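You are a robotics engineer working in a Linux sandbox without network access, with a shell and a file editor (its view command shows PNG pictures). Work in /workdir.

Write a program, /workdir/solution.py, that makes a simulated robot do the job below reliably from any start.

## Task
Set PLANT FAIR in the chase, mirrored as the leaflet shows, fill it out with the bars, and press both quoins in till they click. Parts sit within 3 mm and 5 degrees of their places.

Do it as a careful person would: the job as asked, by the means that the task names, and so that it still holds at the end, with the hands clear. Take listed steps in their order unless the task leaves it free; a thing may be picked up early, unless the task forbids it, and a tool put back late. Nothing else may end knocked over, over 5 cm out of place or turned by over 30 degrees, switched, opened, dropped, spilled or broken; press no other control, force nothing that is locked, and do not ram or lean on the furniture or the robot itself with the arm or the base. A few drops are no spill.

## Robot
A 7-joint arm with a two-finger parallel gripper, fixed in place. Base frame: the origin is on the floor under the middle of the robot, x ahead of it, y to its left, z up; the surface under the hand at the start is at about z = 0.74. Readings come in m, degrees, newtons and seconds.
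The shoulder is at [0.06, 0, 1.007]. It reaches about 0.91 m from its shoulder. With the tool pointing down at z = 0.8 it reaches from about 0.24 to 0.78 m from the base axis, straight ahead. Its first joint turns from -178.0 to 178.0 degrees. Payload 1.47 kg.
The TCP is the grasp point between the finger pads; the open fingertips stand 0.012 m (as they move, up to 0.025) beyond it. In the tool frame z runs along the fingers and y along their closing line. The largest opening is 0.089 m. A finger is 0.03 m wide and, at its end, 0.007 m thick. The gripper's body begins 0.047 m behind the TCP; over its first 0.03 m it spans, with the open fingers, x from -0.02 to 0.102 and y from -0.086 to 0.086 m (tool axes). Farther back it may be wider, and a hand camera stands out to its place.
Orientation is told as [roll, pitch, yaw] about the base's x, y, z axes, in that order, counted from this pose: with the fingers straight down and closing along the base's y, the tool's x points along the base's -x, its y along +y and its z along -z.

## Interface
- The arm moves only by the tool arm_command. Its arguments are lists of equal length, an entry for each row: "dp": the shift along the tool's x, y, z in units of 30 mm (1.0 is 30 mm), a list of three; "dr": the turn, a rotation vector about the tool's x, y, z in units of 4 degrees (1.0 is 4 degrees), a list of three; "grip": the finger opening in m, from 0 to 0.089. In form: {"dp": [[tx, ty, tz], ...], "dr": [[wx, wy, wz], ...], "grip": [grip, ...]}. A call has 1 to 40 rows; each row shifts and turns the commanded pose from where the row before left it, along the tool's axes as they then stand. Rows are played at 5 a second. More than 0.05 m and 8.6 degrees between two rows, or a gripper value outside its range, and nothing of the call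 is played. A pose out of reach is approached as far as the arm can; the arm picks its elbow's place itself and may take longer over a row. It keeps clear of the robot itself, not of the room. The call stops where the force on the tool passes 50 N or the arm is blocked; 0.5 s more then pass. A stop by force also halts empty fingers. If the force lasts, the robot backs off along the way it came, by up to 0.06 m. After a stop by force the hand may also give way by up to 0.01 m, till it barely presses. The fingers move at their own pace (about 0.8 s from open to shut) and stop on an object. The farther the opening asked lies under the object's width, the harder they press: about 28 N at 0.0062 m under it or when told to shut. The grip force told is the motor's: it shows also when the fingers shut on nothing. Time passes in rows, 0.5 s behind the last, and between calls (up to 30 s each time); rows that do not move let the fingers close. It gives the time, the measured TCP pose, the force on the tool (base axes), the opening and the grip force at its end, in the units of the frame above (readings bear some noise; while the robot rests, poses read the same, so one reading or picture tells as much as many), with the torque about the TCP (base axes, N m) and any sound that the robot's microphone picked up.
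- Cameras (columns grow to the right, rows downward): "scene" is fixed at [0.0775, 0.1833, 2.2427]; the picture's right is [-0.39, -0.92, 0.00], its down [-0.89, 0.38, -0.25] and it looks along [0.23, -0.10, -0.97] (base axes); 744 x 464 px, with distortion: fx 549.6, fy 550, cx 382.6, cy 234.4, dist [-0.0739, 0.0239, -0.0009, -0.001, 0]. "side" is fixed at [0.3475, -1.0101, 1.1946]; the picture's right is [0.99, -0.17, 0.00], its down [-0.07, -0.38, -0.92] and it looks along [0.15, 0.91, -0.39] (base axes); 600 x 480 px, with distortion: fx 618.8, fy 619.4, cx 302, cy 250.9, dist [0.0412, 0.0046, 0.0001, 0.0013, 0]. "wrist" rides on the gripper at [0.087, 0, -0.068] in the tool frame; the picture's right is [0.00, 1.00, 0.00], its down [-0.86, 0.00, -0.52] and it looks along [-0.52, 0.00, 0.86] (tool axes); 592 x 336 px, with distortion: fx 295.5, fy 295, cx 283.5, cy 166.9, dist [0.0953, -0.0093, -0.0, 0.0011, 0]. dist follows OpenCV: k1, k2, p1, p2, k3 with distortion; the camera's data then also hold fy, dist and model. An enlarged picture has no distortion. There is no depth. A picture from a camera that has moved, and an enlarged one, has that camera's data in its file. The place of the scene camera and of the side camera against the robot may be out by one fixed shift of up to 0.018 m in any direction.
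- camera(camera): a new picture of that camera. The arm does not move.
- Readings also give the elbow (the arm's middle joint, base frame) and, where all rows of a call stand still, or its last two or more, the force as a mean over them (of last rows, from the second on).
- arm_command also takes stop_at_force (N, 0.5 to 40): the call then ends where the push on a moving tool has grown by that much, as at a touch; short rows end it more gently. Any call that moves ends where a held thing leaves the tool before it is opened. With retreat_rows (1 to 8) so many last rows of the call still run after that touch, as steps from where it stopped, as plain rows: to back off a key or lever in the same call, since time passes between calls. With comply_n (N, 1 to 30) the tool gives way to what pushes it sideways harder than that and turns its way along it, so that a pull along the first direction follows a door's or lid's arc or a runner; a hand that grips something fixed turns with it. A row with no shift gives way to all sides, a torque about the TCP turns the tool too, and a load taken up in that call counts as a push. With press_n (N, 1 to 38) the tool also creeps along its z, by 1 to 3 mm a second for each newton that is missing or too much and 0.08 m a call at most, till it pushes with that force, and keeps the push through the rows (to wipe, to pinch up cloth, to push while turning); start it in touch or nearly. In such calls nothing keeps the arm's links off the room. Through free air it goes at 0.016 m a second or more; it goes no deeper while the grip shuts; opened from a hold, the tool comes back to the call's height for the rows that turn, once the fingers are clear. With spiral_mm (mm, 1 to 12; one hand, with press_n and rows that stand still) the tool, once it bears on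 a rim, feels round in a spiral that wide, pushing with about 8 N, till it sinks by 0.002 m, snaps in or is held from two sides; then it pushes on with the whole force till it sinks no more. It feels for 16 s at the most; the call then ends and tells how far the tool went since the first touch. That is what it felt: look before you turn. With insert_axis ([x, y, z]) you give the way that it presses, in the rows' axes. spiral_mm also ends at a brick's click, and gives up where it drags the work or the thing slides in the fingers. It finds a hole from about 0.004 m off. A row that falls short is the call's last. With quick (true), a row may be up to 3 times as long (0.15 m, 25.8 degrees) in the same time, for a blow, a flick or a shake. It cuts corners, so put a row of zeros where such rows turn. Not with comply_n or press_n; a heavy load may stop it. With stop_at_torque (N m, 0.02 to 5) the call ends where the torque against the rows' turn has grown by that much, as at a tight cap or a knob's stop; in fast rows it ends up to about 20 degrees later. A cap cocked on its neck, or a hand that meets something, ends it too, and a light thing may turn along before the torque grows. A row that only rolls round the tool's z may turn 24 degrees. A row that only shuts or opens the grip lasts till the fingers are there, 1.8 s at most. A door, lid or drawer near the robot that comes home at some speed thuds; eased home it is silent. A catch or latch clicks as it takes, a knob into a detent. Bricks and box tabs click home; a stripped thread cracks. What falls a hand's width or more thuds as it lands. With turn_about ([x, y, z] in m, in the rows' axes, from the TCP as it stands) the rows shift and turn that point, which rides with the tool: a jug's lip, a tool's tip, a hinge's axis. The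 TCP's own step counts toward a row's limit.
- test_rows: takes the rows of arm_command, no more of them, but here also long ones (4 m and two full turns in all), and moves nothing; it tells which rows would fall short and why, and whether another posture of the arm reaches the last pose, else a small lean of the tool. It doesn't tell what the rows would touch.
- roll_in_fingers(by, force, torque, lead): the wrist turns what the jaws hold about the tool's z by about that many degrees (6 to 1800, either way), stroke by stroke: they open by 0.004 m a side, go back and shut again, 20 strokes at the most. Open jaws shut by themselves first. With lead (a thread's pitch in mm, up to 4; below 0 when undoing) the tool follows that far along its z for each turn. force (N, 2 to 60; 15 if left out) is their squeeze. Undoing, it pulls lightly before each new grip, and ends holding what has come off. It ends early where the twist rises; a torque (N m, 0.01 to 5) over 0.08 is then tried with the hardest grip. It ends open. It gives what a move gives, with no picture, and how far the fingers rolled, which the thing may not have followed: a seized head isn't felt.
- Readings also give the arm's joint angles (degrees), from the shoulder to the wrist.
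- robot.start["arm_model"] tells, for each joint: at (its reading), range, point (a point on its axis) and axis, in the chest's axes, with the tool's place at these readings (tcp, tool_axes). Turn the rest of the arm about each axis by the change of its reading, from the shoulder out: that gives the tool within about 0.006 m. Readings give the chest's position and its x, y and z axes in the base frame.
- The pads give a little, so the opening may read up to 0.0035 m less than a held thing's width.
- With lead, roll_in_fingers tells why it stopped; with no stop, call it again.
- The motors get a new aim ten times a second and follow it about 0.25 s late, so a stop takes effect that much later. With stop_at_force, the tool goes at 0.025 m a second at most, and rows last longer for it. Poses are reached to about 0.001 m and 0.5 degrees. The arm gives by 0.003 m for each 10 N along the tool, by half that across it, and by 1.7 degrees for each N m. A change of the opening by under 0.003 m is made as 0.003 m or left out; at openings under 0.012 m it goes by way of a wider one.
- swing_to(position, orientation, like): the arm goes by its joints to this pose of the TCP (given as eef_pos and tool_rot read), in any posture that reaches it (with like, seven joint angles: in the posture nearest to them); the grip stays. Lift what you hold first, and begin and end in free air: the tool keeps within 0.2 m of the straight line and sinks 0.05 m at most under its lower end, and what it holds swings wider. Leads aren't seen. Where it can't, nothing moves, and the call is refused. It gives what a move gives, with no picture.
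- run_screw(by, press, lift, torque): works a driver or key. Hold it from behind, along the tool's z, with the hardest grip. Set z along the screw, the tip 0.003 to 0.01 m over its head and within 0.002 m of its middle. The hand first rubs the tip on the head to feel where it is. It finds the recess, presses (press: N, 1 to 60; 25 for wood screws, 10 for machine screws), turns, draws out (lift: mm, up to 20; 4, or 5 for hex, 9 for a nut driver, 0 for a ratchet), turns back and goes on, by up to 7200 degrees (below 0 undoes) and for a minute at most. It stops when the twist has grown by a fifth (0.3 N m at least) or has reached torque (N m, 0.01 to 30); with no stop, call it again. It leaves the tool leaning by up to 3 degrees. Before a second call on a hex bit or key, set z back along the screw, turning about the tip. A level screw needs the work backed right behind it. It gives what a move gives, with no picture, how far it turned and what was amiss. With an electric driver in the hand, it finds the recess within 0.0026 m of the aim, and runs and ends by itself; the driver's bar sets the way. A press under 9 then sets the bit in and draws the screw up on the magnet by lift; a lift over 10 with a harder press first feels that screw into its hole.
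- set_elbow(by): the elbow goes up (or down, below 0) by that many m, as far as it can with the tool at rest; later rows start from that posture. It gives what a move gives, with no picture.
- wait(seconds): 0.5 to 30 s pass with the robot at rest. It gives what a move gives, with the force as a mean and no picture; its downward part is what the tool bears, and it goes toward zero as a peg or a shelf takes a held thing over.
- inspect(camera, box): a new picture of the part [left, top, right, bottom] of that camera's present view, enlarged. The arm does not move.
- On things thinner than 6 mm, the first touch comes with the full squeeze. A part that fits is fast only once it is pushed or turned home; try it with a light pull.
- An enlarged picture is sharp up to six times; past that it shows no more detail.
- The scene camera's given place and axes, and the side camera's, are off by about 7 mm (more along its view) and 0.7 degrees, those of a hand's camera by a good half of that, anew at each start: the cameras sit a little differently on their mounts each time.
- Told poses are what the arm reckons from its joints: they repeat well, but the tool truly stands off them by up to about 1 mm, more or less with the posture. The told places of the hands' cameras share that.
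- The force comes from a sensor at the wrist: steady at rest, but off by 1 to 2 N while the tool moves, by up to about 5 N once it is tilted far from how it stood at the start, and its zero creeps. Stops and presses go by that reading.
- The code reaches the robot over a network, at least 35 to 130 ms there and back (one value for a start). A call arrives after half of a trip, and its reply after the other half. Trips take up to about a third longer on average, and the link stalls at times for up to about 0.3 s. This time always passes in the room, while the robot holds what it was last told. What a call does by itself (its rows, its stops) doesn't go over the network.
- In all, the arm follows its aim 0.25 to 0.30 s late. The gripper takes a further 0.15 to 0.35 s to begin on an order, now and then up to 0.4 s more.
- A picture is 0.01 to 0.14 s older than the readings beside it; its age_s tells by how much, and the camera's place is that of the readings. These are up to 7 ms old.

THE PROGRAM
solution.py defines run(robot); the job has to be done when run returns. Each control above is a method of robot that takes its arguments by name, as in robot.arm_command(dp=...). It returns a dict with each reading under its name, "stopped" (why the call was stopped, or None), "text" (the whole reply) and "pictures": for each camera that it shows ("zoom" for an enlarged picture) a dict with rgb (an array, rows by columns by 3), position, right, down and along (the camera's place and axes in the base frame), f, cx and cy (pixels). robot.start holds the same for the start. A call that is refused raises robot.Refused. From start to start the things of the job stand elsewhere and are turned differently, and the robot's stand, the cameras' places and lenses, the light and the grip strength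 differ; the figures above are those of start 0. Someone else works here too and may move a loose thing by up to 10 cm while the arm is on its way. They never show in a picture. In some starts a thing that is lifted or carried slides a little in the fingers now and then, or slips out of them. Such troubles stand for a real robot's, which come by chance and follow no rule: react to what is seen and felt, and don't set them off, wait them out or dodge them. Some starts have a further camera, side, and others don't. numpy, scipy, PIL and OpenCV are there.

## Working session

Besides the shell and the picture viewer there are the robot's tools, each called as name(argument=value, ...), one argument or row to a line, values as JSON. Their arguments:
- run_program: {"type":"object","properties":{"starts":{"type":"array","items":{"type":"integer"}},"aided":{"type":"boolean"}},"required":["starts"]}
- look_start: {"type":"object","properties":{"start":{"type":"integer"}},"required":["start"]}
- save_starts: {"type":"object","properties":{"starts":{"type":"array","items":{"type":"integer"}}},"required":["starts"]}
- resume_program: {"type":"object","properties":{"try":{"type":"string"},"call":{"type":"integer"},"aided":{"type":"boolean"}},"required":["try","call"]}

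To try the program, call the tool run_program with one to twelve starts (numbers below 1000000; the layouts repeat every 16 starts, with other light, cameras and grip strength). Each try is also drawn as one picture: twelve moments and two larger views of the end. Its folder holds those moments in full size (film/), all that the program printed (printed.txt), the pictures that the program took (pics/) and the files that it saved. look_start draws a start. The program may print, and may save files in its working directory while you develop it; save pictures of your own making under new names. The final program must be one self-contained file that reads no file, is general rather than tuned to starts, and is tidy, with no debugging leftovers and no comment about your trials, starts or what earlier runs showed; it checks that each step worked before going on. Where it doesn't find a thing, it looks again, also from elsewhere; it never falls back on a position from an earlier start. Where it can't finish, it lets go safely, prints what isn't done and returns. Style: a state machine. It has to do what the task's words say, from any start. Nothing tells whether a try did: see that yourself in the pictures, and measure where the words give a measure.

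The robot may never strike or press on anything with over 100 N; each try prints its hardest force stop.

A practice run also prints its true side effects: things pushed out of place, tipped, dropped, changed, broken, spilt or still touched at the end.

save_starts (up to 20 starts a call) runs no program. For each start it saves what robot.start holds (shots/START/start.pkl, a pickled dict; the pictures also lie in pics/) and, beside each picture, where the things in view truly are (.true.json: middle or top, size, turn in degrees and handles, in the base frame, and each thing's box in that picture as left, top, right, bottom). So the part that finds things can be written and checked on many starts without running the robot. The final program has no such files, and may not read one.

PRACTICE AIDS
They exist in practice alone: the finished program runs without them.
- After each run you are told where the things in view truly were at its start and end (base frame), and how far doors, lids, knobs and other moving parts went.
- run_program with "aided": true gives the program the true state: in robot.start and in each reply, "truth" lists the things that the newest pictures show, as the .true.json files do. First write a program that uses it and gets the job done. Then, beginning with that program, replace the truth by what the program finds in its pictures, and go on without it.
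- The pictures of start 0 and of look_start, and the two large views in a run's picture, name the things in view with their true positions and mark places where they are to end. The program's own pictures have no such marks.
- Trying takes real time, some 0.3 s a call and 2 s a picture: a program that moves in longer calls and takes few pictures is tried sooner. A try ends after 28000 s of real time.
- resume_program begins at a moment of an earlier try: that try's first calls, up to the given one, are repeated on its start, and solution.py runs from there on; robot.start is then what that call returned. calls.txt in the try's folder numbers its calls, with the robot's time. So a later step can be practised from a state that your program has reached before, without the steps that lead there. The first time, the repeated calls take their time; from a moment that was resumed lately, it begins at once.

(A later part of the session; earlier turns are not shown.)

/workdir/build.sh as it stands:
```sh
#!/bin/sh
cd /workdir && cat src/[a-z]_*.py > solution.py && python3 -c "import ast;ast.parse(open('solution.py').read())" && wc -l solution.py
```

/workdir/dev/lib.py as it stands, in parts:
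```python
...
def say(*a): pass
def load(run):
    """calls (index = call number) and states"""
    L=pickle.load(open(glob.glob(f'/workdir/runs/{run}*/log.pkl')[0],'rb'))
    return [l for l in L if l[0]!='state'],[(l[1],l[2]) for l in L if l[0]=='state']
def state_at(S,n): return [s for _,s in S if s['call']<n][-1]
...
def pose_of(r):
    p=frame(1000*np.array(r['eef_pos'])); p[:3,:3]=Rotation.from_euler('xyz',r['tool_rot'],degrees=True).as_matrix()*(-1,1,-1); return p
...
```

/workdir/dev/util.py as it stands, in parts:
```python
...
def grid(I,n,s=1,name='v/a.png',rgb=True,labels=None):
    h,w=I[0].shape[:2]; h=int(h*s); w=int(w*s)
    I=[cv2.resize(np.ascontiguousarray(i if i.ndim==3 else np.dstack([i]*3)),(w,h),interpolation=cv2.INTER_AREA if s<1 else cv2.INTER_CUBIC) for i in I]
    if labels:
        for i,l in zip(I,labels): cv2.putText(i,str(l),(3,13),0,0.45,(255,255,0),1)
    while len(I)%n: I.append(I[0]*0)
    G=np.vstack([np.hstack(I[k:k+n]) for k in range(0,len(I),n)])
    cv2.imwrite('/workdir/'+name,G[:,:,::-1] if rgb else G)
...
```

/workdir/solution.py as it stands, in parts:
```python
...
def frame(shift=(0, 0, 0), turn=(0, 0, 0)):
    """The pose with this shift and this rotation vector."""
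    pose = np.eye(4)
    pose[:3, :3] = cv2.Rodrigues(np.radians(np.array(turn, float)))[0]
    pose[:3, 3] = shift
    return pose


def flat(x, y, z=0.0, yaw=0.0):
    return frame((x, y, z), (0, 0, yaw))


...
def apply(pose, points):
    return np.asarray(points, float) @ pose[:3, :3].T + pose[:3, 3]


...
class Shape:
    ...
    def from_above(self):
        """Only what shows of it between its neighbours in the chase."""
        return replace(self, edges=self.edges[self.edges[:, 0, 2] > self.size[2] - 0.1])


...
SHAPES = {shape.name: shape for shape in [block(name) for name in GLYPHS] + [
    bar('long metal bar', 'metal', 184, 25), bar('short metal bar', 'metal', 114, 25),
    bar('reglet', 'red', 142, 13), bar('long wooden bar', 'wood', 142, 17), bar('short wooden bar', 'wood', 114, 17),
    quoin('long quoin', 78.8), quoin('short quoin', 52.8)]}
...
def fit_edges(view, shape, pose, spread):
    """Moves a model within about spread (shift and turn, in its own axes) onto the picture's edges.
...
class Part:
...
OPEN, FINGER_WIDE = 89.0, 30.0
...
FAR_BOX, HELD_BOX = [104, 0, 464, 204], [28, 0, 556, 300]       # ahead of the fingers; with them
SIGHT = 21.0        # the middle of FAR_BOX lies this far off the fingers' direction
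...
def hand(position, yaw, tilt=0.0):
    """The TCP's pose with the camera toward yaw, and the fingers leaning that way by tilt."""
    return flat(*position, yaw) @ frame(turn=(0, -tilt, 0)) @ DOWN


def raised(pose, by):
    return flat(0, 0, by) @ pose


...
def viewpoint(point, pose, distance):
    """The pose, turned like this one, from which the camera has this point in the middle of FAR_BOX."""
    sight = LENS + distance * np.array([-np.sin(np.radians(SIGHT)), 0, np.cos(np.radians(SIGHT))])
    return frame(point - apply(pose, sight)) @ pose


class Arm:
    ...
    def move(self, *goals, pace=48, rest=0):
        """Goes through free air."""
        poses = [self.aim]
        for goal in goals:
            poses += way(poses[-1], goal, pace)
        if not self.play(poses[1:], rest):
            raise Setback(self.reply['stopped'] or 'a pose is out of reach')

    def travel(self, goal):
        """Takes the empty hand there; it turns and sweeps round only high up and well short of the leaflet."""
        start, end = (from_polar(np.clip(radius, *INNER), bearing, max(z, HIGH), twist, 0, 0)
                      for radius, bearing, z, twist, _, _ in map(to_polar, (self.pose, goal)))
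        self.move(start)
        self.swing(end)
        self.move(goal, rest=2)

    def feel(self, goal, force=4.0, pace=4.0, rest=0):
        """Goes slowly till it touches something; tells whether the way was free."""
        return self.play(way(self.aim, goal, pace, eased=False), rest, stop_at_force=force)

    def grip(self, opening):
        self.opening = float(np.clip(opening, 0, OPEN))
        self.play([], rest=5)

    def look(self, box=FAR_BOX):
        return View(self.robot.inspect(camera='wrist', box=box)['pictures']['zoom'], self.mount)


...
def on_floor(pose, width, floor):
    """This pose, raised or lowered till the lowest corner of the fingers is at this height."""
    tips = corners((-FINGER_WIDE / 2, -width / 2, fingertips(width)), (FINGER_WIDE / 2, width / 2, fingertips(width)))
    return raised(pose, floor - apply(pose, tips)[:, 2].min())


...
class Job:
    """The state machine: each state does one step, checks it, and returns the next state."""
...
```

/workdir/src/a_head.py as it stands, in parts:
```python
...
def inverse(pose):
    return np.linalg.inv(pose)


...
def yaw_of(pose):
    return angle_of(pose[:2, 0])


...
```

```bash
cd /workdir; for s in 18 19; do echo == $s; grep -B8 -A6 SETBACK runs/018_start$s/trace.txt | cut -c1-150 | grep -v "^  chase\|^#"; done; echo == 20; sed -n '/^A /,$p' runs/018_start20/trace.txt | cut -c1-190 | head -70
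```

```text
== 18
  at [-0.32  0.64  5.72] [0.2  0.3  0.14] [0.3, 0.1, 0.1] False
  check 0.9 0.97 [-0.52  0.33  0.  ] 0.14
long wooden bar set [508.29 -44.97 775.04  60.31   0.     0.  ] 28.6
  seen 0.94 [0.52 0.05 0.  ] -0.06
  grip 16.8 16.6 [-0.26 -0.2  -0.46] [0.2, 0.0, 0.7]
  gripped 0.67 0.94 [ 0.08 -0.03  0.  ]
   !! stopped in row 7: the held thing left the tool; the commanded pose is now the measured one
SETBACK stopped in row 7: the held thing left the tool; the commanded pose is now the measured one
stock 5 ['E', 'long quoi', 'long wood', 'short quo', 'short woo']
long wooden bar set [508.64 -35.85 775.04  57.9    0.     0.  ] 28.6
  seen 0.94 [1.02 0.16 0.  ] 0.06
== 19
  at [0.13 0.45 4.2 ] [-0.   -0.2  -0.16] [-0.2, 0.1, -0.4] False
  check 0.89 0.97 [-1.03  0.23  0.  ] 0.06
long wooden bar set [588.42 -18.73 775.24  20.49   0.     0.  ] 28.6
  seen 0.96 [-0.36 -0.14  0.  ] -0.27
  grip 16.9 16.6 [0.08 0.13 0.24] [0.2, 0.1, 0.0]
  gripped 0.8 0.92 [0.33 0.37 0.  ]
   !! stopped in row 4: the held thing left the tool; the commanded pose is now the measured one
SETBACK stopped in row 4: the held thing left the tool; the commanded pose is now the measured one
stock 5 ['E', 'long quoi', 'long wood', 'short quo', 'short woo']
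long wooden bar set [587.55 -18.41 775.24  17.88   0.     0.  ] 28.6
  seen 0.95 [-0.16  0.59  0.  ] -0.01
--
  turned True [ 0.01 -0.01  0.83]
  again [('short quoin', True)]
short quoin set [610.45 -18.56 772.75 -50.2    0.     0.  ] 27.8
  seen 0.98 [ 0.63 -0.53  0.  ] -0.17
  grip 15.8 15.8 [0.03 0.06 0.15] [0.5, 0.8, 0.1]
  gripped 0.78 0.94 [-0.13  0.07  0.  ]
   !! stopped in row 11: the held thing left the tool; the commanded pose is now the measured one
SETBACK stopped in row 11: the held thing left the tool; the commanded pose is now the measured one
stock 2 ['E', 'short quo']
short quoin fetch [563.84  -8.72 768.25 145.11   0.     0.  ] 51.8
  seen 0.98 [0.26 0.02 0.  ] 0.58
== 20
A set [366.45 -16.04 776.19  40.25   0.     0.  ] 53.6
  seen 0.94 [ 0.09 -0.06  0.  ] -0.51
  grip 42.1 41.6 [-0.2   0.06  0.09] [-0.1, 0.1, 0.4]
  gripped 0.7 0.86 [ 0.4  -0.18  0.  ]
   !! stopped in row 15: the held thing left the tool; the commanded pose is now the measured one
SETBACK stopped in row 15: the held thing left the tool; the commanded pose is now the measured one
# recover call 133 t 223.0 q [-9.1, 29.0, 7.9, 103.7, -5.4, 47.9, -88.2]
# search call 135 t 226.7 q [-9.4, 26.0, 8.4, 102.4, -4.8, 52.0, -88.6]
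stock 14 ['A', 'E', 'F', 'I', 'L', 'P', 'R', 'flower', 'flower', 'long quoi', 'long wood', 'reglet', 'short quo', 'short woo']
# choose call 159 t 252.0 q [-32.1, -36.1, -0.6, 133.5, -0.4, 69.2, 0.7]
A set [615.1   39.68 776.19 -73.37   0.     0.  ] 53.6
  seen 0.92 [-0.27  0.24  0.  ] 0.71
  grip 42.1 41.6 [ 0.   -0.14 -0.21] [0.0, -0.2, 0.2]
  gripped 0.7 0.89 [-0.49  0.61  0.  ]
  chase [(0.66, array([-0.32,  0.48]), 0.02)]
  held 0.68 0.72 0.84 [ 0.18 -0.14 -0.17] [-1.05  0.   -0.  ] 42.1
  held 0.68 0.72 0.84 [ 0.16 -0.02 -0.3 ] [-1.09  0.   -0.  ] 42.1
  down False 5.89 [-2.03 -1.75 22.9 ] [0.1  0.   0.01] [-0.1, 0.2, 0.6]
  down False 5.89 [-2.3  -2.71 22.89] [-0.3  -0.2   0.01] [-0.1, 0.4, 0.5]
  down False 5.89 [-1.63 -1.35 23.  ] [0.1  0.   0.01] [-0.1, -0.2, 0.6]
  down False 5.89 [-2.63 -0.75 22.9 ] [0.1  0.   0.01] [0.1, 0.3, 0.8]
  down False 5.89 [-0.92 -3.25 23.  ] [ 0.1  -0.   -0.09] [0.1, 0.1, 0.9]
  down False 5.89 [-4.14 -3.28 23.  ] [-0.1   0.5   0.01] [-0.2, 0.0, 0.8]
  down False 5.89 [ 0.06 -0.6  22.99] [-0.3  -0.3   0.01] [0.0, 0.4, 0.6]
  aside [620.    39.   776.4  -90.     0.1    0.03] True [540.95 390.05 740.3 ] [-0.06 -0.13 39.  ]
  again [('A', True), ('flower', True), ('L', True), ('I', True), ('R', True)]
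# choose call 194 t 315.5 q [35.7, -0.3, 3.4, 106.7, 0.0, 52.3, 0.0]
A set [619.21  38.98 776.19  89.98   0.     0.  ] 53.6
  seen 0.92 [0.03 0.05 0.  ] -0.22
  grip 42.5 41.6 [-0.41  0.03  0.59] [0.2, -0.1, 0.4]
  gripped 0.68 0.84 [ 0.39 -0.09  0.  ]
  chase [(0.62, array([ 0.18, -0.42]), 0.03)]
  held 0.75 0.76 0.87 [-0.31 -0.27 -0.43] [ 0.44  0.   -0.  ] 42.5
  held 0.75 0.76 0.87 [-0.33 -0.23 -0.34] [ 0.36 -0.   -0.  ] 42.5
  down False 6.68 [-0.58 -1.65 23.1 ] [0.2  0.   0.01] [-0.1, -0.2, 0.9]
  down False 6.68 [-3.47 -3.06 23.2 ] [0.2  0.   0.01] [-0.3, 0.1, 0.7]
  down False 6.68 [-1.05 -0.96 23.3 ] [-0.3  -0.2   0.01] [-0.2, -0.6, 1.0]
  down False 6.68 [-2.74 -1.08 23.1 ] [-0.    0.1   0.01] [-0.1, 0.1, 0.7]
  down False 6.68 [-1.53 -3.18 23.2 ] [-0.    0.1   0.01] [0.2, 0.1, 0.9]
  down False 6.68 [-3.04 -2.78 23.2 ] [-0.    0.1   0.01] [-0.1, 0.0, 0.9]
  down False 6.68 [-0.44 -0.78 23.  ] [-0.    0.1   0.01] [0.0, -0.1, 0.7]
   !! stopped in row 19: the held thing left the tool; the commanded pose is now the measured one
SETBACK stopped in row 19: the held thing left the tool; the commanded pose is now the measured one
# recover call 221 t 362.0 q [32.7, 30.9, 5.6, 100.5, -4.1, 48.7, -87.0]
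# search call 223 t 365.5 q [32.4, 28.1, 6.1, 99.2, -3.9, 52.9, -87.2]
stock 14 ['A', 'E', 'F', 'I', 'L', 'P', 'R', 'flower', 'flower', 'long quoi', 'long wood', 'reglet', 'short quo', 'short woo']
# choose call 247 t 391.4 q [-49.9, -35.8, -0.7, 133.2, -0.4, 69.5, 0.6]
A set [570.73  32.65 776.19  63.6    0.     0.  ] 53.6
  seen 0.93 [-0.66 -0.16  0.  ] -0.1
  grip 42.1 41.6 [0.91 0.1  0.19] [-0.1, 0.0, 0.6]
  gripped 0.65 0.81 [ 0.26 -1.7   0.  ]
  chase [(0.64, array([ 0.13, -0.23]), 0.02)]
  held 0.76 0.77 0.88 [-0.04  0.06 -0.23] [ 0.44 -0.   -0.  ] 42.1
  held 0.76 0.76 0.88 [-0.03  0.02 -0.31] [0.4 0.  0. ] 42.1
  down False 6.33 [-1.3  -2.54 23.1 ] [-0.    0.1   0.11] [0.1, 0.0, 0.9]
  down False 6.33 [-3.72 -2.65 23.1 ] [ 0.    0.1  -0.49] [-0.2, -0.1, 0.8]
  down False 6.33 [-0.56 -1.12 23.5 ] [ 0.2  -0.3   0.11] [-0.1, 0.3, 0.7]
  down False 6.33 [-2.91 -1.15 22.9 ] [-0.    0.1   0.01] [0.1, 0.1, 0.5]
  down False 6.33 [-1.01 -2.64 23.2 ] [-0.    0.1   0.01] [-0.1, -0.1, 0.6]
  down False 6.33 [-3.68 -3.9  23.21] [-0.4  -0.1   0.01] [0.0, -0.1, 0.9]
  down False 6.33 [-1.16 -0.22 23.3 ] [ 0.2  -0.3   0.11] [0.1, 0.0, 0.8]
  aside [580.    33.   776.    90.     0.14   0.27] True [547.1  315.48 740.49] [ 0.5  -0.28 32.6 ]
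  again [('A', True), ('I', True), ('flower', True), ('R', True), ('E', True)]
# choose call 282 t 453.5 q [29.5, -7.4, 3.4, 114.5, 0.5, 52.0, -0.5]
A set [579.41  32.96 776.19  89.9    0.     0.  ] 53.6
  seen 0.93 [ 0.02 -0.2   0.  ] -0.34
  grip 42.1 41.6 [-0.33 -0.41 -0.01] [-0.1, 0.1, 0.6]
  gripped 0.66 0.84 [0.4  0.16 0.  ]
  chase [(0.63, array([ 0.09, -0.29]), 0.06)]
  held 0.74 0.75 0.86 [-0.5  -0.47 -0.45] [ 0.04 -0.    0.  ] 42.1
```

```bash
cd /workdir
cp -r src src_018; cat > /tmp/t.py <<'EOF'
exec(open('/workdir/dev/lib.py').read())
for run in ('018_start18','018_start19','018_start20'):
    C,S=load(run)
    for n,(k,a,r) in enumerate(C):
        if k=='arm_command' and 'left the tool' in (r['stopped'] or ''):
            st=state_at(S,n); p=pose_of(r); name=st['grasp'][1]
            nxt=[s for nm,s in S if s['call']>n and nm=='choose'][0]
            part=p@st['held']
            print(run,n,name,len(a['dp']),r['stopped'][:18],'w',r['gripper_width'],'t',C[n-1][2]['time'],r['time'],'from',pose_of(C[n-1][2])[:3,3],'part at stop',part[:3,3],round(yaw_of(part)),'in chase',(inverse(st['chase'])@part)[:3,3],r.get('heard'))
            print('    found',[(u,q[:3,3],round(yaw_of(q))) for a_,u,q in nxt['parts'] if a_==name])
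EOF
python3 /tmp/t.py; grep -h "  held" runs/018*/trace.txt | awk '{print}' | python3 -c "
import sys,re
for l in sys.stdin:
    x=[float(v) for v in re.findall(r'-?\d+\.?\d*',l)]
    if max(map(abs,x[3:6]))>1.6 or max(map(abs,x[6:9]))>2.5 or x[2]<0.6: print(l,end='')
"
```

```text
018_start18 375 long wooden bar 18 stopped in row 7:  w 0.0 t 606.6 608.6 from [ 420.2 -358.9  817.8] part at stop [ 492.26 -249.5   782.4 ] 45 in chase [-113.17 -189.58   34.  ] None
    found [(None, array([ 472.27, -297.91,  740.3 ]), 22)]
  held 0.73 0.73 0.88 [-0.78 -0.16 -5.75] [-0.    0.76  0.  ] 12.9
  held 0.73 0.74 0.88 [-0.75 -0.18 -5.52] [-0.   0.7 -0. ] 12.9
  held 0.7 0.77 0.81 [ 0.66 -1.06  2.68] [ 3.14  0.   -0.  ] 42.2
  held 0.7 0.77 0.9 [-0.66 -1.1   2.7 ] [ 3.23 -0.    0.  ] 42.2
  held 0.72 0.81 0.91 [ 0.22 -0.18 -1.75] [ 0. -1. -0.] 16.7
  held 0.72 0.81 0.91 [ 0.17 -0.17 -1.96] [ 0.   -0.99  0.  ] 16.7
  held 0.7 0.76 0.79 [ 3.66 -0.11 -3.23] [ 0.   -1.72 -0.  ] 16.0
  held 0.57 0.72 0.9 [-0.05  0.24 -6.72] [ 0.   -1.97 -0.  ] 12.7
  held 0.62 0.73 0.87 [-0.05  0.26 -7.13] [-0.   -2.13 -0.  ] 12.7
  held 0.76 0.81 0.85 [-0.24 -0.28 -2.14] [-0.    2.96  0.  ] 16.0
  held 0.76 0.82 0.85 [-0.24 -0.3  -2.17] [ 0.    3.03 -0.  ] 16.0
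  held 0.72 0.78 0.76 [-1.32  0.12 -3.78] [-0.   -3.09  0.  ] 16.0
  held 0.72 0.74 0.91 [-1.1   0.15 -3.44] [-0.   -3.07  0.  ] 16.0
  held 0.69 0.72 0.73 [ 0.2   0.16 -2.08] [-0.    0.13 -0.  ] 24.8
  held 0.69 0.72 0.73 [ 0.21  0.15 -2.15] [0.   0.05 0.  ] 24.8
  held 0.69 0.78 0.95 [-0.39  0.87 -3.42] [-0.   -1.06  0.  ] 13.0
  held 0.69 0.77 0.91 [-0.87  0.82 -3.63] [0.   1.26 0.  ] 13.0
  held 0.67 0.77 0.94 [-0.    0.34 -4.24] [-0.  -1.4 -0. ] 13.0
  held 0.67 0.75 0.94 [ 0.01  0.33 -4.42] [ 0.   -1.52  0.  ] 13.0
  held 0.41 0.8 0.86 [-0.29 -0.63 -2.79] [-1.61 -0.    0.  ] 42.1
  held 0.7 0.8 0.86 [-0.29 -0.54 -2.8 ] [-1.3 -0.  -0. ] 42.1
  held 0.75 0.82 0.89 [-0.11 -0.17 -2.65] [ 0.   -1.16 -0.  ] 16.9
  held 0.75 0.83 0.89 [-0.08 -0.16 -2.45] [ 0.   -1.17 -0.  ] 16.9Traceback (most recent call last):
  File "/tmp/t.py", line 9, in <module>
    print(run,n,name,len(a['dp']),r['stopped'][:18],'w',r['gripper_width'],'t',C[n-1][2]['time'],r['time'],'from',pose_of(C[n-1][2])[:3,3],'part at stop',part[:3,3],round(yaw_of(part)),'in chase',(inverse(st['chase'])@part)[:3,3],r.get('heard'))
                                                                               ~~~~~~~~~^^^^^^^^
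KeyError: 'time'
```

```bash
cd /workdir && sed -i "s/'t',C\[n-1\]\[2\]\['time'\],r\['time'\],'from',pose_of(C\[n-1\]\[2\])\[:3,3\],/'from',st['grasp'][3][:2,3],/" /tmp/t.py && python3 /tmp/t.py;  grep -h -A3 "^  held" runs/018_start1[689]/trace.txt | grep -B2 -A1 "down False" | cut -c1-110 | head -50
```

```text
018_start18 375 long wooden bar 18 stopped in row 7:  w 0.0 from [ 420.1  -359.03] part at stop [ 492.26 -249.5   782.4 ] 45 in chase [-113.17 -189.58   34.  ] None
    found [(None, array([ 472.27, -297.91,  740.3 ]), 22)]
018_start19 456 long wooden bar 4 stopped in row 4:  w 0.0 from [ 616.92 -189.07] part at stop [ 617.5  -189.13  782.8 ] 1 in chase [  11.5  -279.85   34.2 ] None
    found [(None, array([ 617.47, -185.59,  740.5 ]), 179)]
018_start19 606 short quoin 16 stopped in row 11: w 0.0 from [ 638.44 -195.05] part at stop [610.96 -43.31 782.8 ] -14 in chase [   5.37 -134.02   34.2 ] None
    found [(None, array([610.99, -85.11, 740.5 ]), 176)]
018_start20 133 A 15 stopped in row 15: w 0.0312 from [ 412.35 -101.28] part at stop [626.98 -21.04 781.5 ] 0 in chase [ 22.18 -10.37  33.2 ] None
    found [(None, array([533.2 , 392.88, 740.2 ]), 56)]
018_start20 221 A 23 stopped in row 19: w 0.0199 from [541.19 389.76] part at stop [520.17 353.76 782.2 ] 37 in chase [-85.35 364.23  33.9 ] None
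    found [(None, array([540.52, 308.12, 740.2 ]), 6)]
  held 0.81 0.83 0.95 [0.3  0.1  0.09] [ 0.   -0.31  0.  ] 24.7
  held 0.81 0.84 0.95 [0.34 0.11 0.23] [-0.   -0.35  0.  ] 24.7
  down False 0.4 [  0.53 -19.23  16.6 ] [-0.1  0.2 -0.2] [0.3, -0.4, -0.5]
  down True 0.4 [ -0.32 -19.38   0.4 ] [ 0.2 -0.3  0.3] [0.6, -0.6, -0.6]
--
  held 0.67 0.71 0.86 [-0.01 -0.11 -0.21] [-0.    0.92 -0.  ] 16.0
  held 0.67 0.7 0.86 [-0.12 -0.03 -0.32] [ 0.    0.92 -0.  ] 16.0
  down False 11.19 [ 0.22  0.43 14.  ] [0.2 0.2 0.3] [-0.8, 0.0, -1.0]
  down True 11.19 [-0.42 -1.06 10.9 ] [ 0.2  0.1 -0.2] [-0.7, 0.0, -0.9]
```

```bash
cd /workdir
cat > dev/exp.py <<'EOF'
"""exp.py RUN CALL FILE: writes solution.py that restores the job at CALL and runs FILE's experiment(job)"""
exec(open('/workdir/dev/lib.py').read())
import os
C,S=load(sys.argv[1]); call=int(sys.argv[2]); st=[s for _,s in S if s['call']<=call][-1]
L=lambda a: 'None' if a is None else f'np.array({np.array(a).tolist()})'
tail=f'''
def _run(robot):
    job=Job(robot); job.chase={L(st['chase'])}; job.arm.mount={L(st['mount'])}
    job.grey={L(st['grey'])}; job.table={float(st['table'])}
    for slot,d in zip(job.slots,[{','.join(L(p) for p in st['done'])}]):
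        if d is not None: slot.part=Part(SHAPES[slot.name],d)
    experiment(job)
'''+open(sys.argv[3]).read()
os.system('/workdir/build.sh'); open('/workdir/solution.py','a').write(tail)
EOF
cat > /tmp/x.py <<'EOF'
def experiment(job):
    arm=job.arm; ch=job.chase
    def views():
        out=[]
        for roll in (-17,17):
            pose=viewpoint(apply(ch,(-15,0,15)), ch@frame(turn=(roll,0,0))@hand((0,0,0),0,SIGHT),430)
            (arm.swing if out else arm.travel)(pose); out.append(arm.look())
        return out
    V=views()
    place=ch@job.slots[4].place
    pose,sc=fit_edges(V[0],SHAPES['A'].from_above(),place@flat(0,-8,0,-3),(2,2,0,0,0,2))
    say('A',sc,(inverse(ch)@pose)[:3,3],yaw_of(inverse(ch)@pose))
    for tips in (17.8,):
        g=pose@on_floor(hand((0,0,0),-90),41.6,tips)
        arm.opening=52; arm.travel(raised(g,30)); say(arm.feel(g,rest=2)); arm.grip(0)
        say('grip',arm.width,arm.reply['force'],arm.reply['finger_force'],(inverse(g)@arm.pose)[:3,3]); arm.look(HELD_BOX)
        arm.move(raised(arm.pose,40),pace=15,rest=3); say('up',arm.width); arm.look(HELD_BOX)
        arm.move(flat(-100,0,0)@arm.pose,pace=30,rest=3); say('moved',arm.width); arm.look(HELD_BOX)
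        arm.move(flat(85,45,-4)@arm.pose,pace=30,rest=3); arm.grip(55); arm.move(raised(arm.pose,40))
    arm.opening=OPEN
    views()
EOF
python3 dev/exp.py 018_start20 135 /tmp/x.py
```

```text
1252 solution.py
```

resume_program(
  try="018_start20",
  call=135,
)

```text
start 20: the program ran to its end; ended at 266 s after 25 calls; force stops 0; side effects: none; picture: runs/019_start20/film.png
truly, at the start (base frame, m): long metal bar middle [0.507, -0.452, 0.749], turned -75.0 degrees; short metal bar middle [0.641, -0.253, 0.749], turned -86.0 degrees; red reglet middle [0.61, -0.467, 0.749], turned -59.0 degrees; short wooden bar middle [0.529, -0.24, 0.749], turned -112.0 degrees; long wooden bar middle [0.412, -0.222, 0.749], turned 90.0 degrees; wood type t block middle [0.432, 0.039, 0.752], turned 111.0 degrees; wood type n block middle [0.389, 0.325, 0.752], turned -81.0 degrees; wood type a block middle [0.533, 0.394, 0.752], turned -33.0 degrees; wood type l block middle [0.705, 0.292, 0.752], turned 103.0 degrees; wood type p block middle [0.696, 0.502, 0.752], turned -126.0 degrees; flower ornament middle [0.738, 0.354, 0.752], turned -32.0 degrees; wood type r block middle [0.646, 0.37, 0.752], turned 117.0 degrees; wood type i block middle [0.559, 0.213, 0.752], turned -146.0 degrees; wood type a block middle [0.413, -0.101, 0.752], turned -156.0 degrees; wood type f block middle [0.79, 0.283, 0.752], turned -95.0 degrees; flower ornament middle [0.621, 0.2, 0.752], turned -81.0 degrees
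truly, at the end (base frame, m): long metal bar middle [0.663, -0.011, 0.757], turned -90.0 degrees; short metal bar middle [0.593, 0.07, 0.757], turned 0.0 degrees; red reglet middle [0.61, -0.467, 0.749], turned -59.0 degrees; short wooden bar middle [0.529, -0.24, 0.749], turned -112.0 degrees; long wooden bar middle [0.412, -0.222, 0.749], turned 90.0 degrees; wood type t block middle [0.629, 0.044, 0.76], turned -90.0 degrees; wood type n block middle [0.629, 0.015, 0.76], turned -90.0 degrees; wood type a block middle [0.533, 0.394, 0.752], turned -33.0 degrees; wood type l block middle [0.705, 0.292, 0.752], turned 103.0 degrees; wood type p block middle [0.696, 0.502, 0.752], turned -126.0 degrees; flower ornament middle [0.738, 0.354, 0.752], turned -32.0 degrees; wood type r block middle [0.646, 0.37, 0.752], turned 117.0 degrees; wood type i block middle [0.559, 0.213, 0.752], turned -146.0 degrees; wood type a block middle [0.577, 0.013, 0.76], turned -133.0 degrees; wood type f block middle [0.79, 0.283, 0.752], turned -95.0 degrees; flower ornament middle [0.621, 0.2, 0.752], turned -81.0 degrees
```

```bash
cd /workdir && cat runs/019*/trace.txt; cat > /tmp/t.py <<'EOF'
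exec(open('/workdir/dev/lib.py').read())
C,S=load('019')
grid([r['pictures']['zoom']['rgb'] for k,a,r in C if k=='inspect'],3)
EOF
python3 /tmp/t.py
```

```text
A 0.78 [ 15.37 -14.69   0.  ] -2.99
True
grip 39.4 [-1.0, -0.5, 4.3] 28.1 [ 0.46 -1.77 -1.71]
up 39.8
moved 39.8
```

View /workdir/v/a.png

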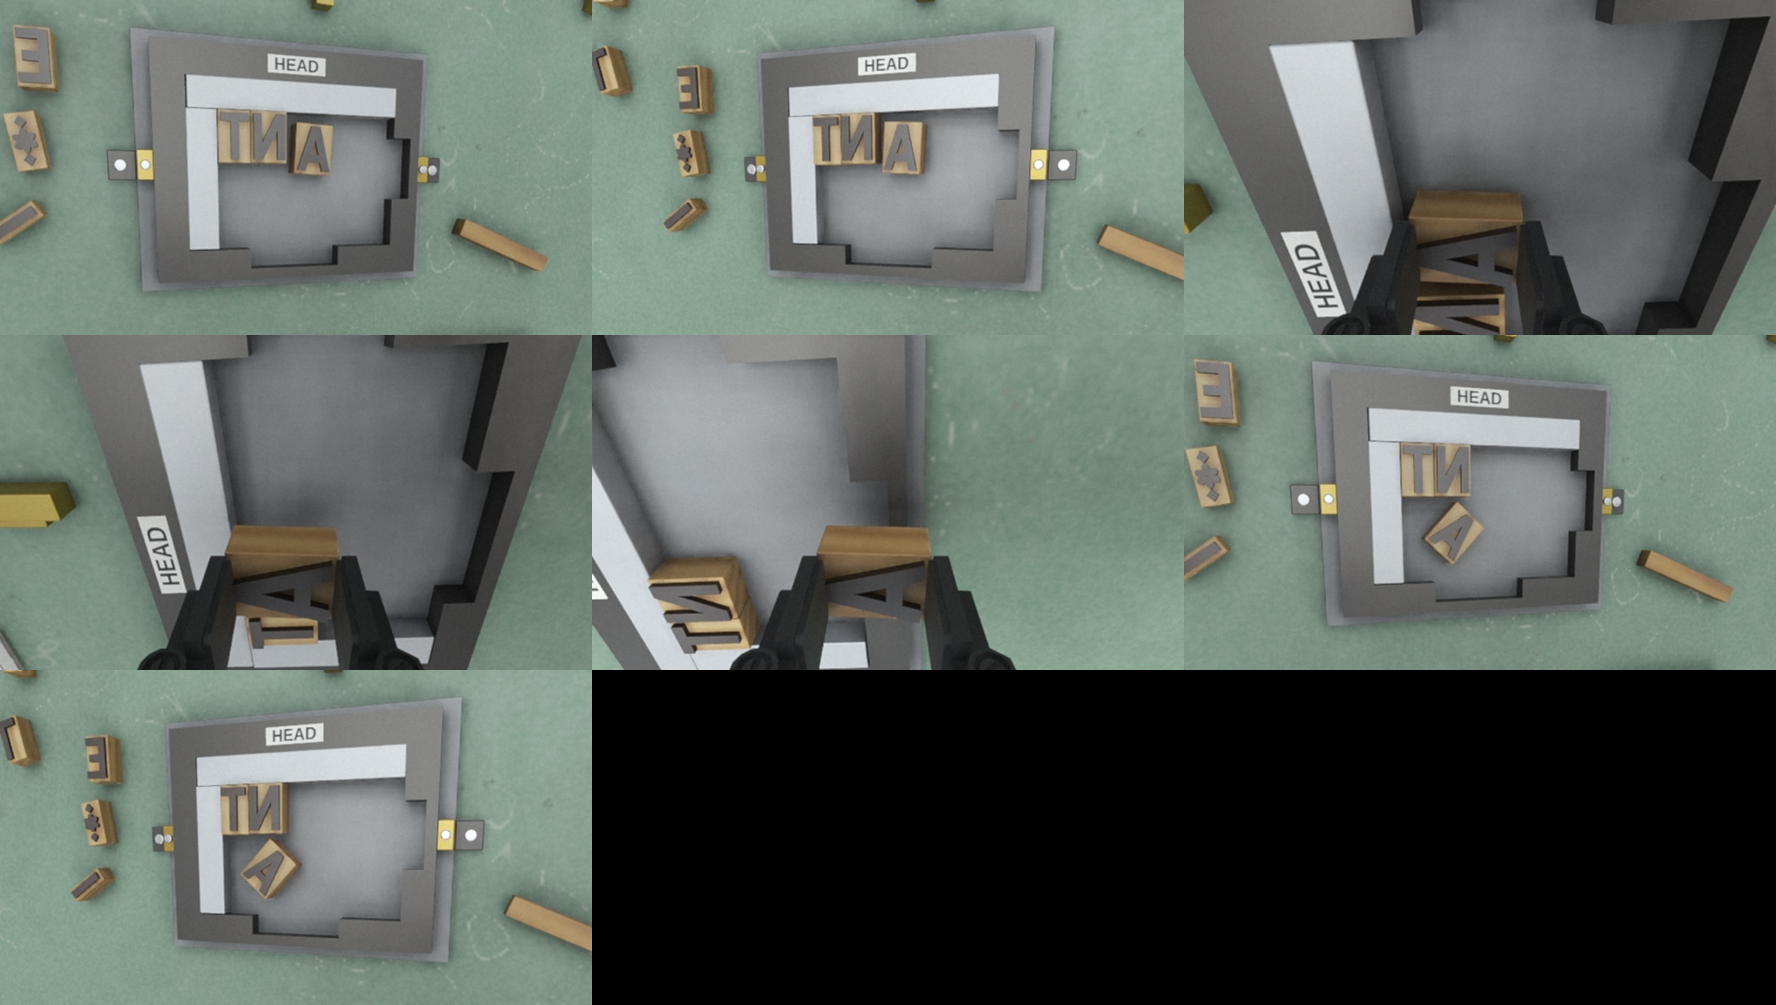

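```bash
cd /workdir && grep -h "^  check\|^  press\|^  touch" runs/018*/trace.txt | python3 -c "
import sys,re,numpy as np
R=[]
for l in sys.stdin:
    if 'check' in l: R.append([float(v) for v in re.findall(r'-?\d+\.?\d*',l)])
    else: print(l.strip(),end=' | ')
R=np.array(R); print(); print(len(R),R.mean(0).round(2),R.std(0).round(2),R.min(0),R.max(0), np.sort(np.hypot(R[:,2],R[:,3]))[-8:])
"; grep -h "fetch\| turn \|turned" runs/018*/trace.txt | cut -c1-90 | head -40
```

```text
touch 22.4 [-0.7, -0.1, 0.1] | press 22.0 [-6.8, -1.0, 14.3] None | press 21.1 [-12.9, -0.9, 27.1] snap | touch 22.4 [-0.5, -0.1, 0.3] | press 21.1 [-8.5, 1.4, 14.5] snap | touch 22.5 [-0.1, -0.4, 0.6] | press 22.1 [-5.2, -0.1, 14.3] None | press 20.9 [-10.2, 0.7, 24.8] snap | touch 22.5 [0.3, -0.3, 0.9] | press 22.3 [-4.6, 0.8, 12.5] None | press 21.1 [-12.8, 3.1, 26.8] snap | touch 22.4 [0.5, 0.4, 0.5] | press 22.1 [-5.1, -0.2, 14.3] None | press 21.1 [-11.6, -2.3, 25.8] snap | touch 22.4 [0.5, 0.5, 0.7] | press 22.0 [-5.5, 0.2, 14.6] None | press 21.2 [-13.3, 1.2, 26.5] snap | 
58 [ 0.89  0.96 -0.65 -0.34  0.    0.05] [0.05 0.03 0.48 0.5  0.   0.55] [ 0.79  0.86 -1.8  -1.93  0.   -2.24] [0.98 0.99 0.39 0.52 0.   1.82] [1.43178211 1.4713939  1.47472031 1.49201206 1.65921668 1.88509947
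 1.89010582 1.98406149]
P fetch [835.32  36.9  771.87 -27.67  33.65 -17.65] 39.6
reglet fetch [750.74 -41.75 770.76   5.81  11.94   1.22] 24.6
A fetch [840.06  27.14 771.04 -18.28  36.08 -11.92] 53.6
flower fetch [793.72  22.21 771.87 -17.26  21.01  -6.53] 32.6
long quoin fetch [700.22 -21.47 768.08   2.27   0.     0.  ] 33.0
long quoin turn [640.35 -20.27 762.01  89.14  -0.3  -20.  ] 89.0
  turned False [ 1.94  0.3  -2.  ]
short quoin fetch [765.44 -31.19 771.87  38.2   17.29  13.6 ] 33.0
short quoin turn [650.1  -30.63 768.08 -50.28 -12.78  15.38] 64.8
  turned False [ 1.74 -0.43 -1.01]
long metal bar fetch [789.2  -47.01 771.7   21.95  20.4    8.22] 36.6
short metal bar fetch [832.77 -32.16 771.82  11.38  37.25   7.5 ] 36.6
A fetch [731.48  39.85 769.39 -38.94   9.33  -7.54] 53.6
long quoin fetch [ 675.53  -25.19  767.98 -142.82    0.      0.  ] 33.0
long quoin turn [595.59 -29.98 763.44  -0.33  52.    -0.3 ] 89.0
  turned True [-0.46  0.2   0.07]
short quoin fetch [719.12 -29.83 770.55 -27.24  10.67  -5.49] 33.0
short quoin turn [647.02 -29.24 767.98  61.94  -9.41 -17.65] 64.8
  turned True [ 1.24  0.43 -1.  ]
T fetch [827.8   38.23 771.14 -33.79  31.58 -21.13] 53.6
N fetch [743.74  43.58 769.59  29.41  10.45   5.89] 53.6
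P fetch [761.07  19.14 771.28  27.83  26.53  14.  ] 53.6
F fetch [718.11   6.97 769.59 -15.94  11.54  -3.3 ] 53.6
flower fetch [762.98  24.63 769.59  16.15  11.53   3.34] 53.6
long quoin turn [658.37  -8.16 762.11 -87.84  -0.75  19.99] 89.0
  turned False [ 1.53 -0.36 -1.07]
short quoin fetch [800.34 -18.57 771.41 -52.94  27.12 -35.91] 33.0
short quoin turn [598.79 -19.4  767.61  39.16  40.32  32.84] 64.8
  turned True [ 0.01 -0.01  0.83]
short quoin fetch [563.84  -8.72 768.25 145.11   0.     0.  ] 51.8
```

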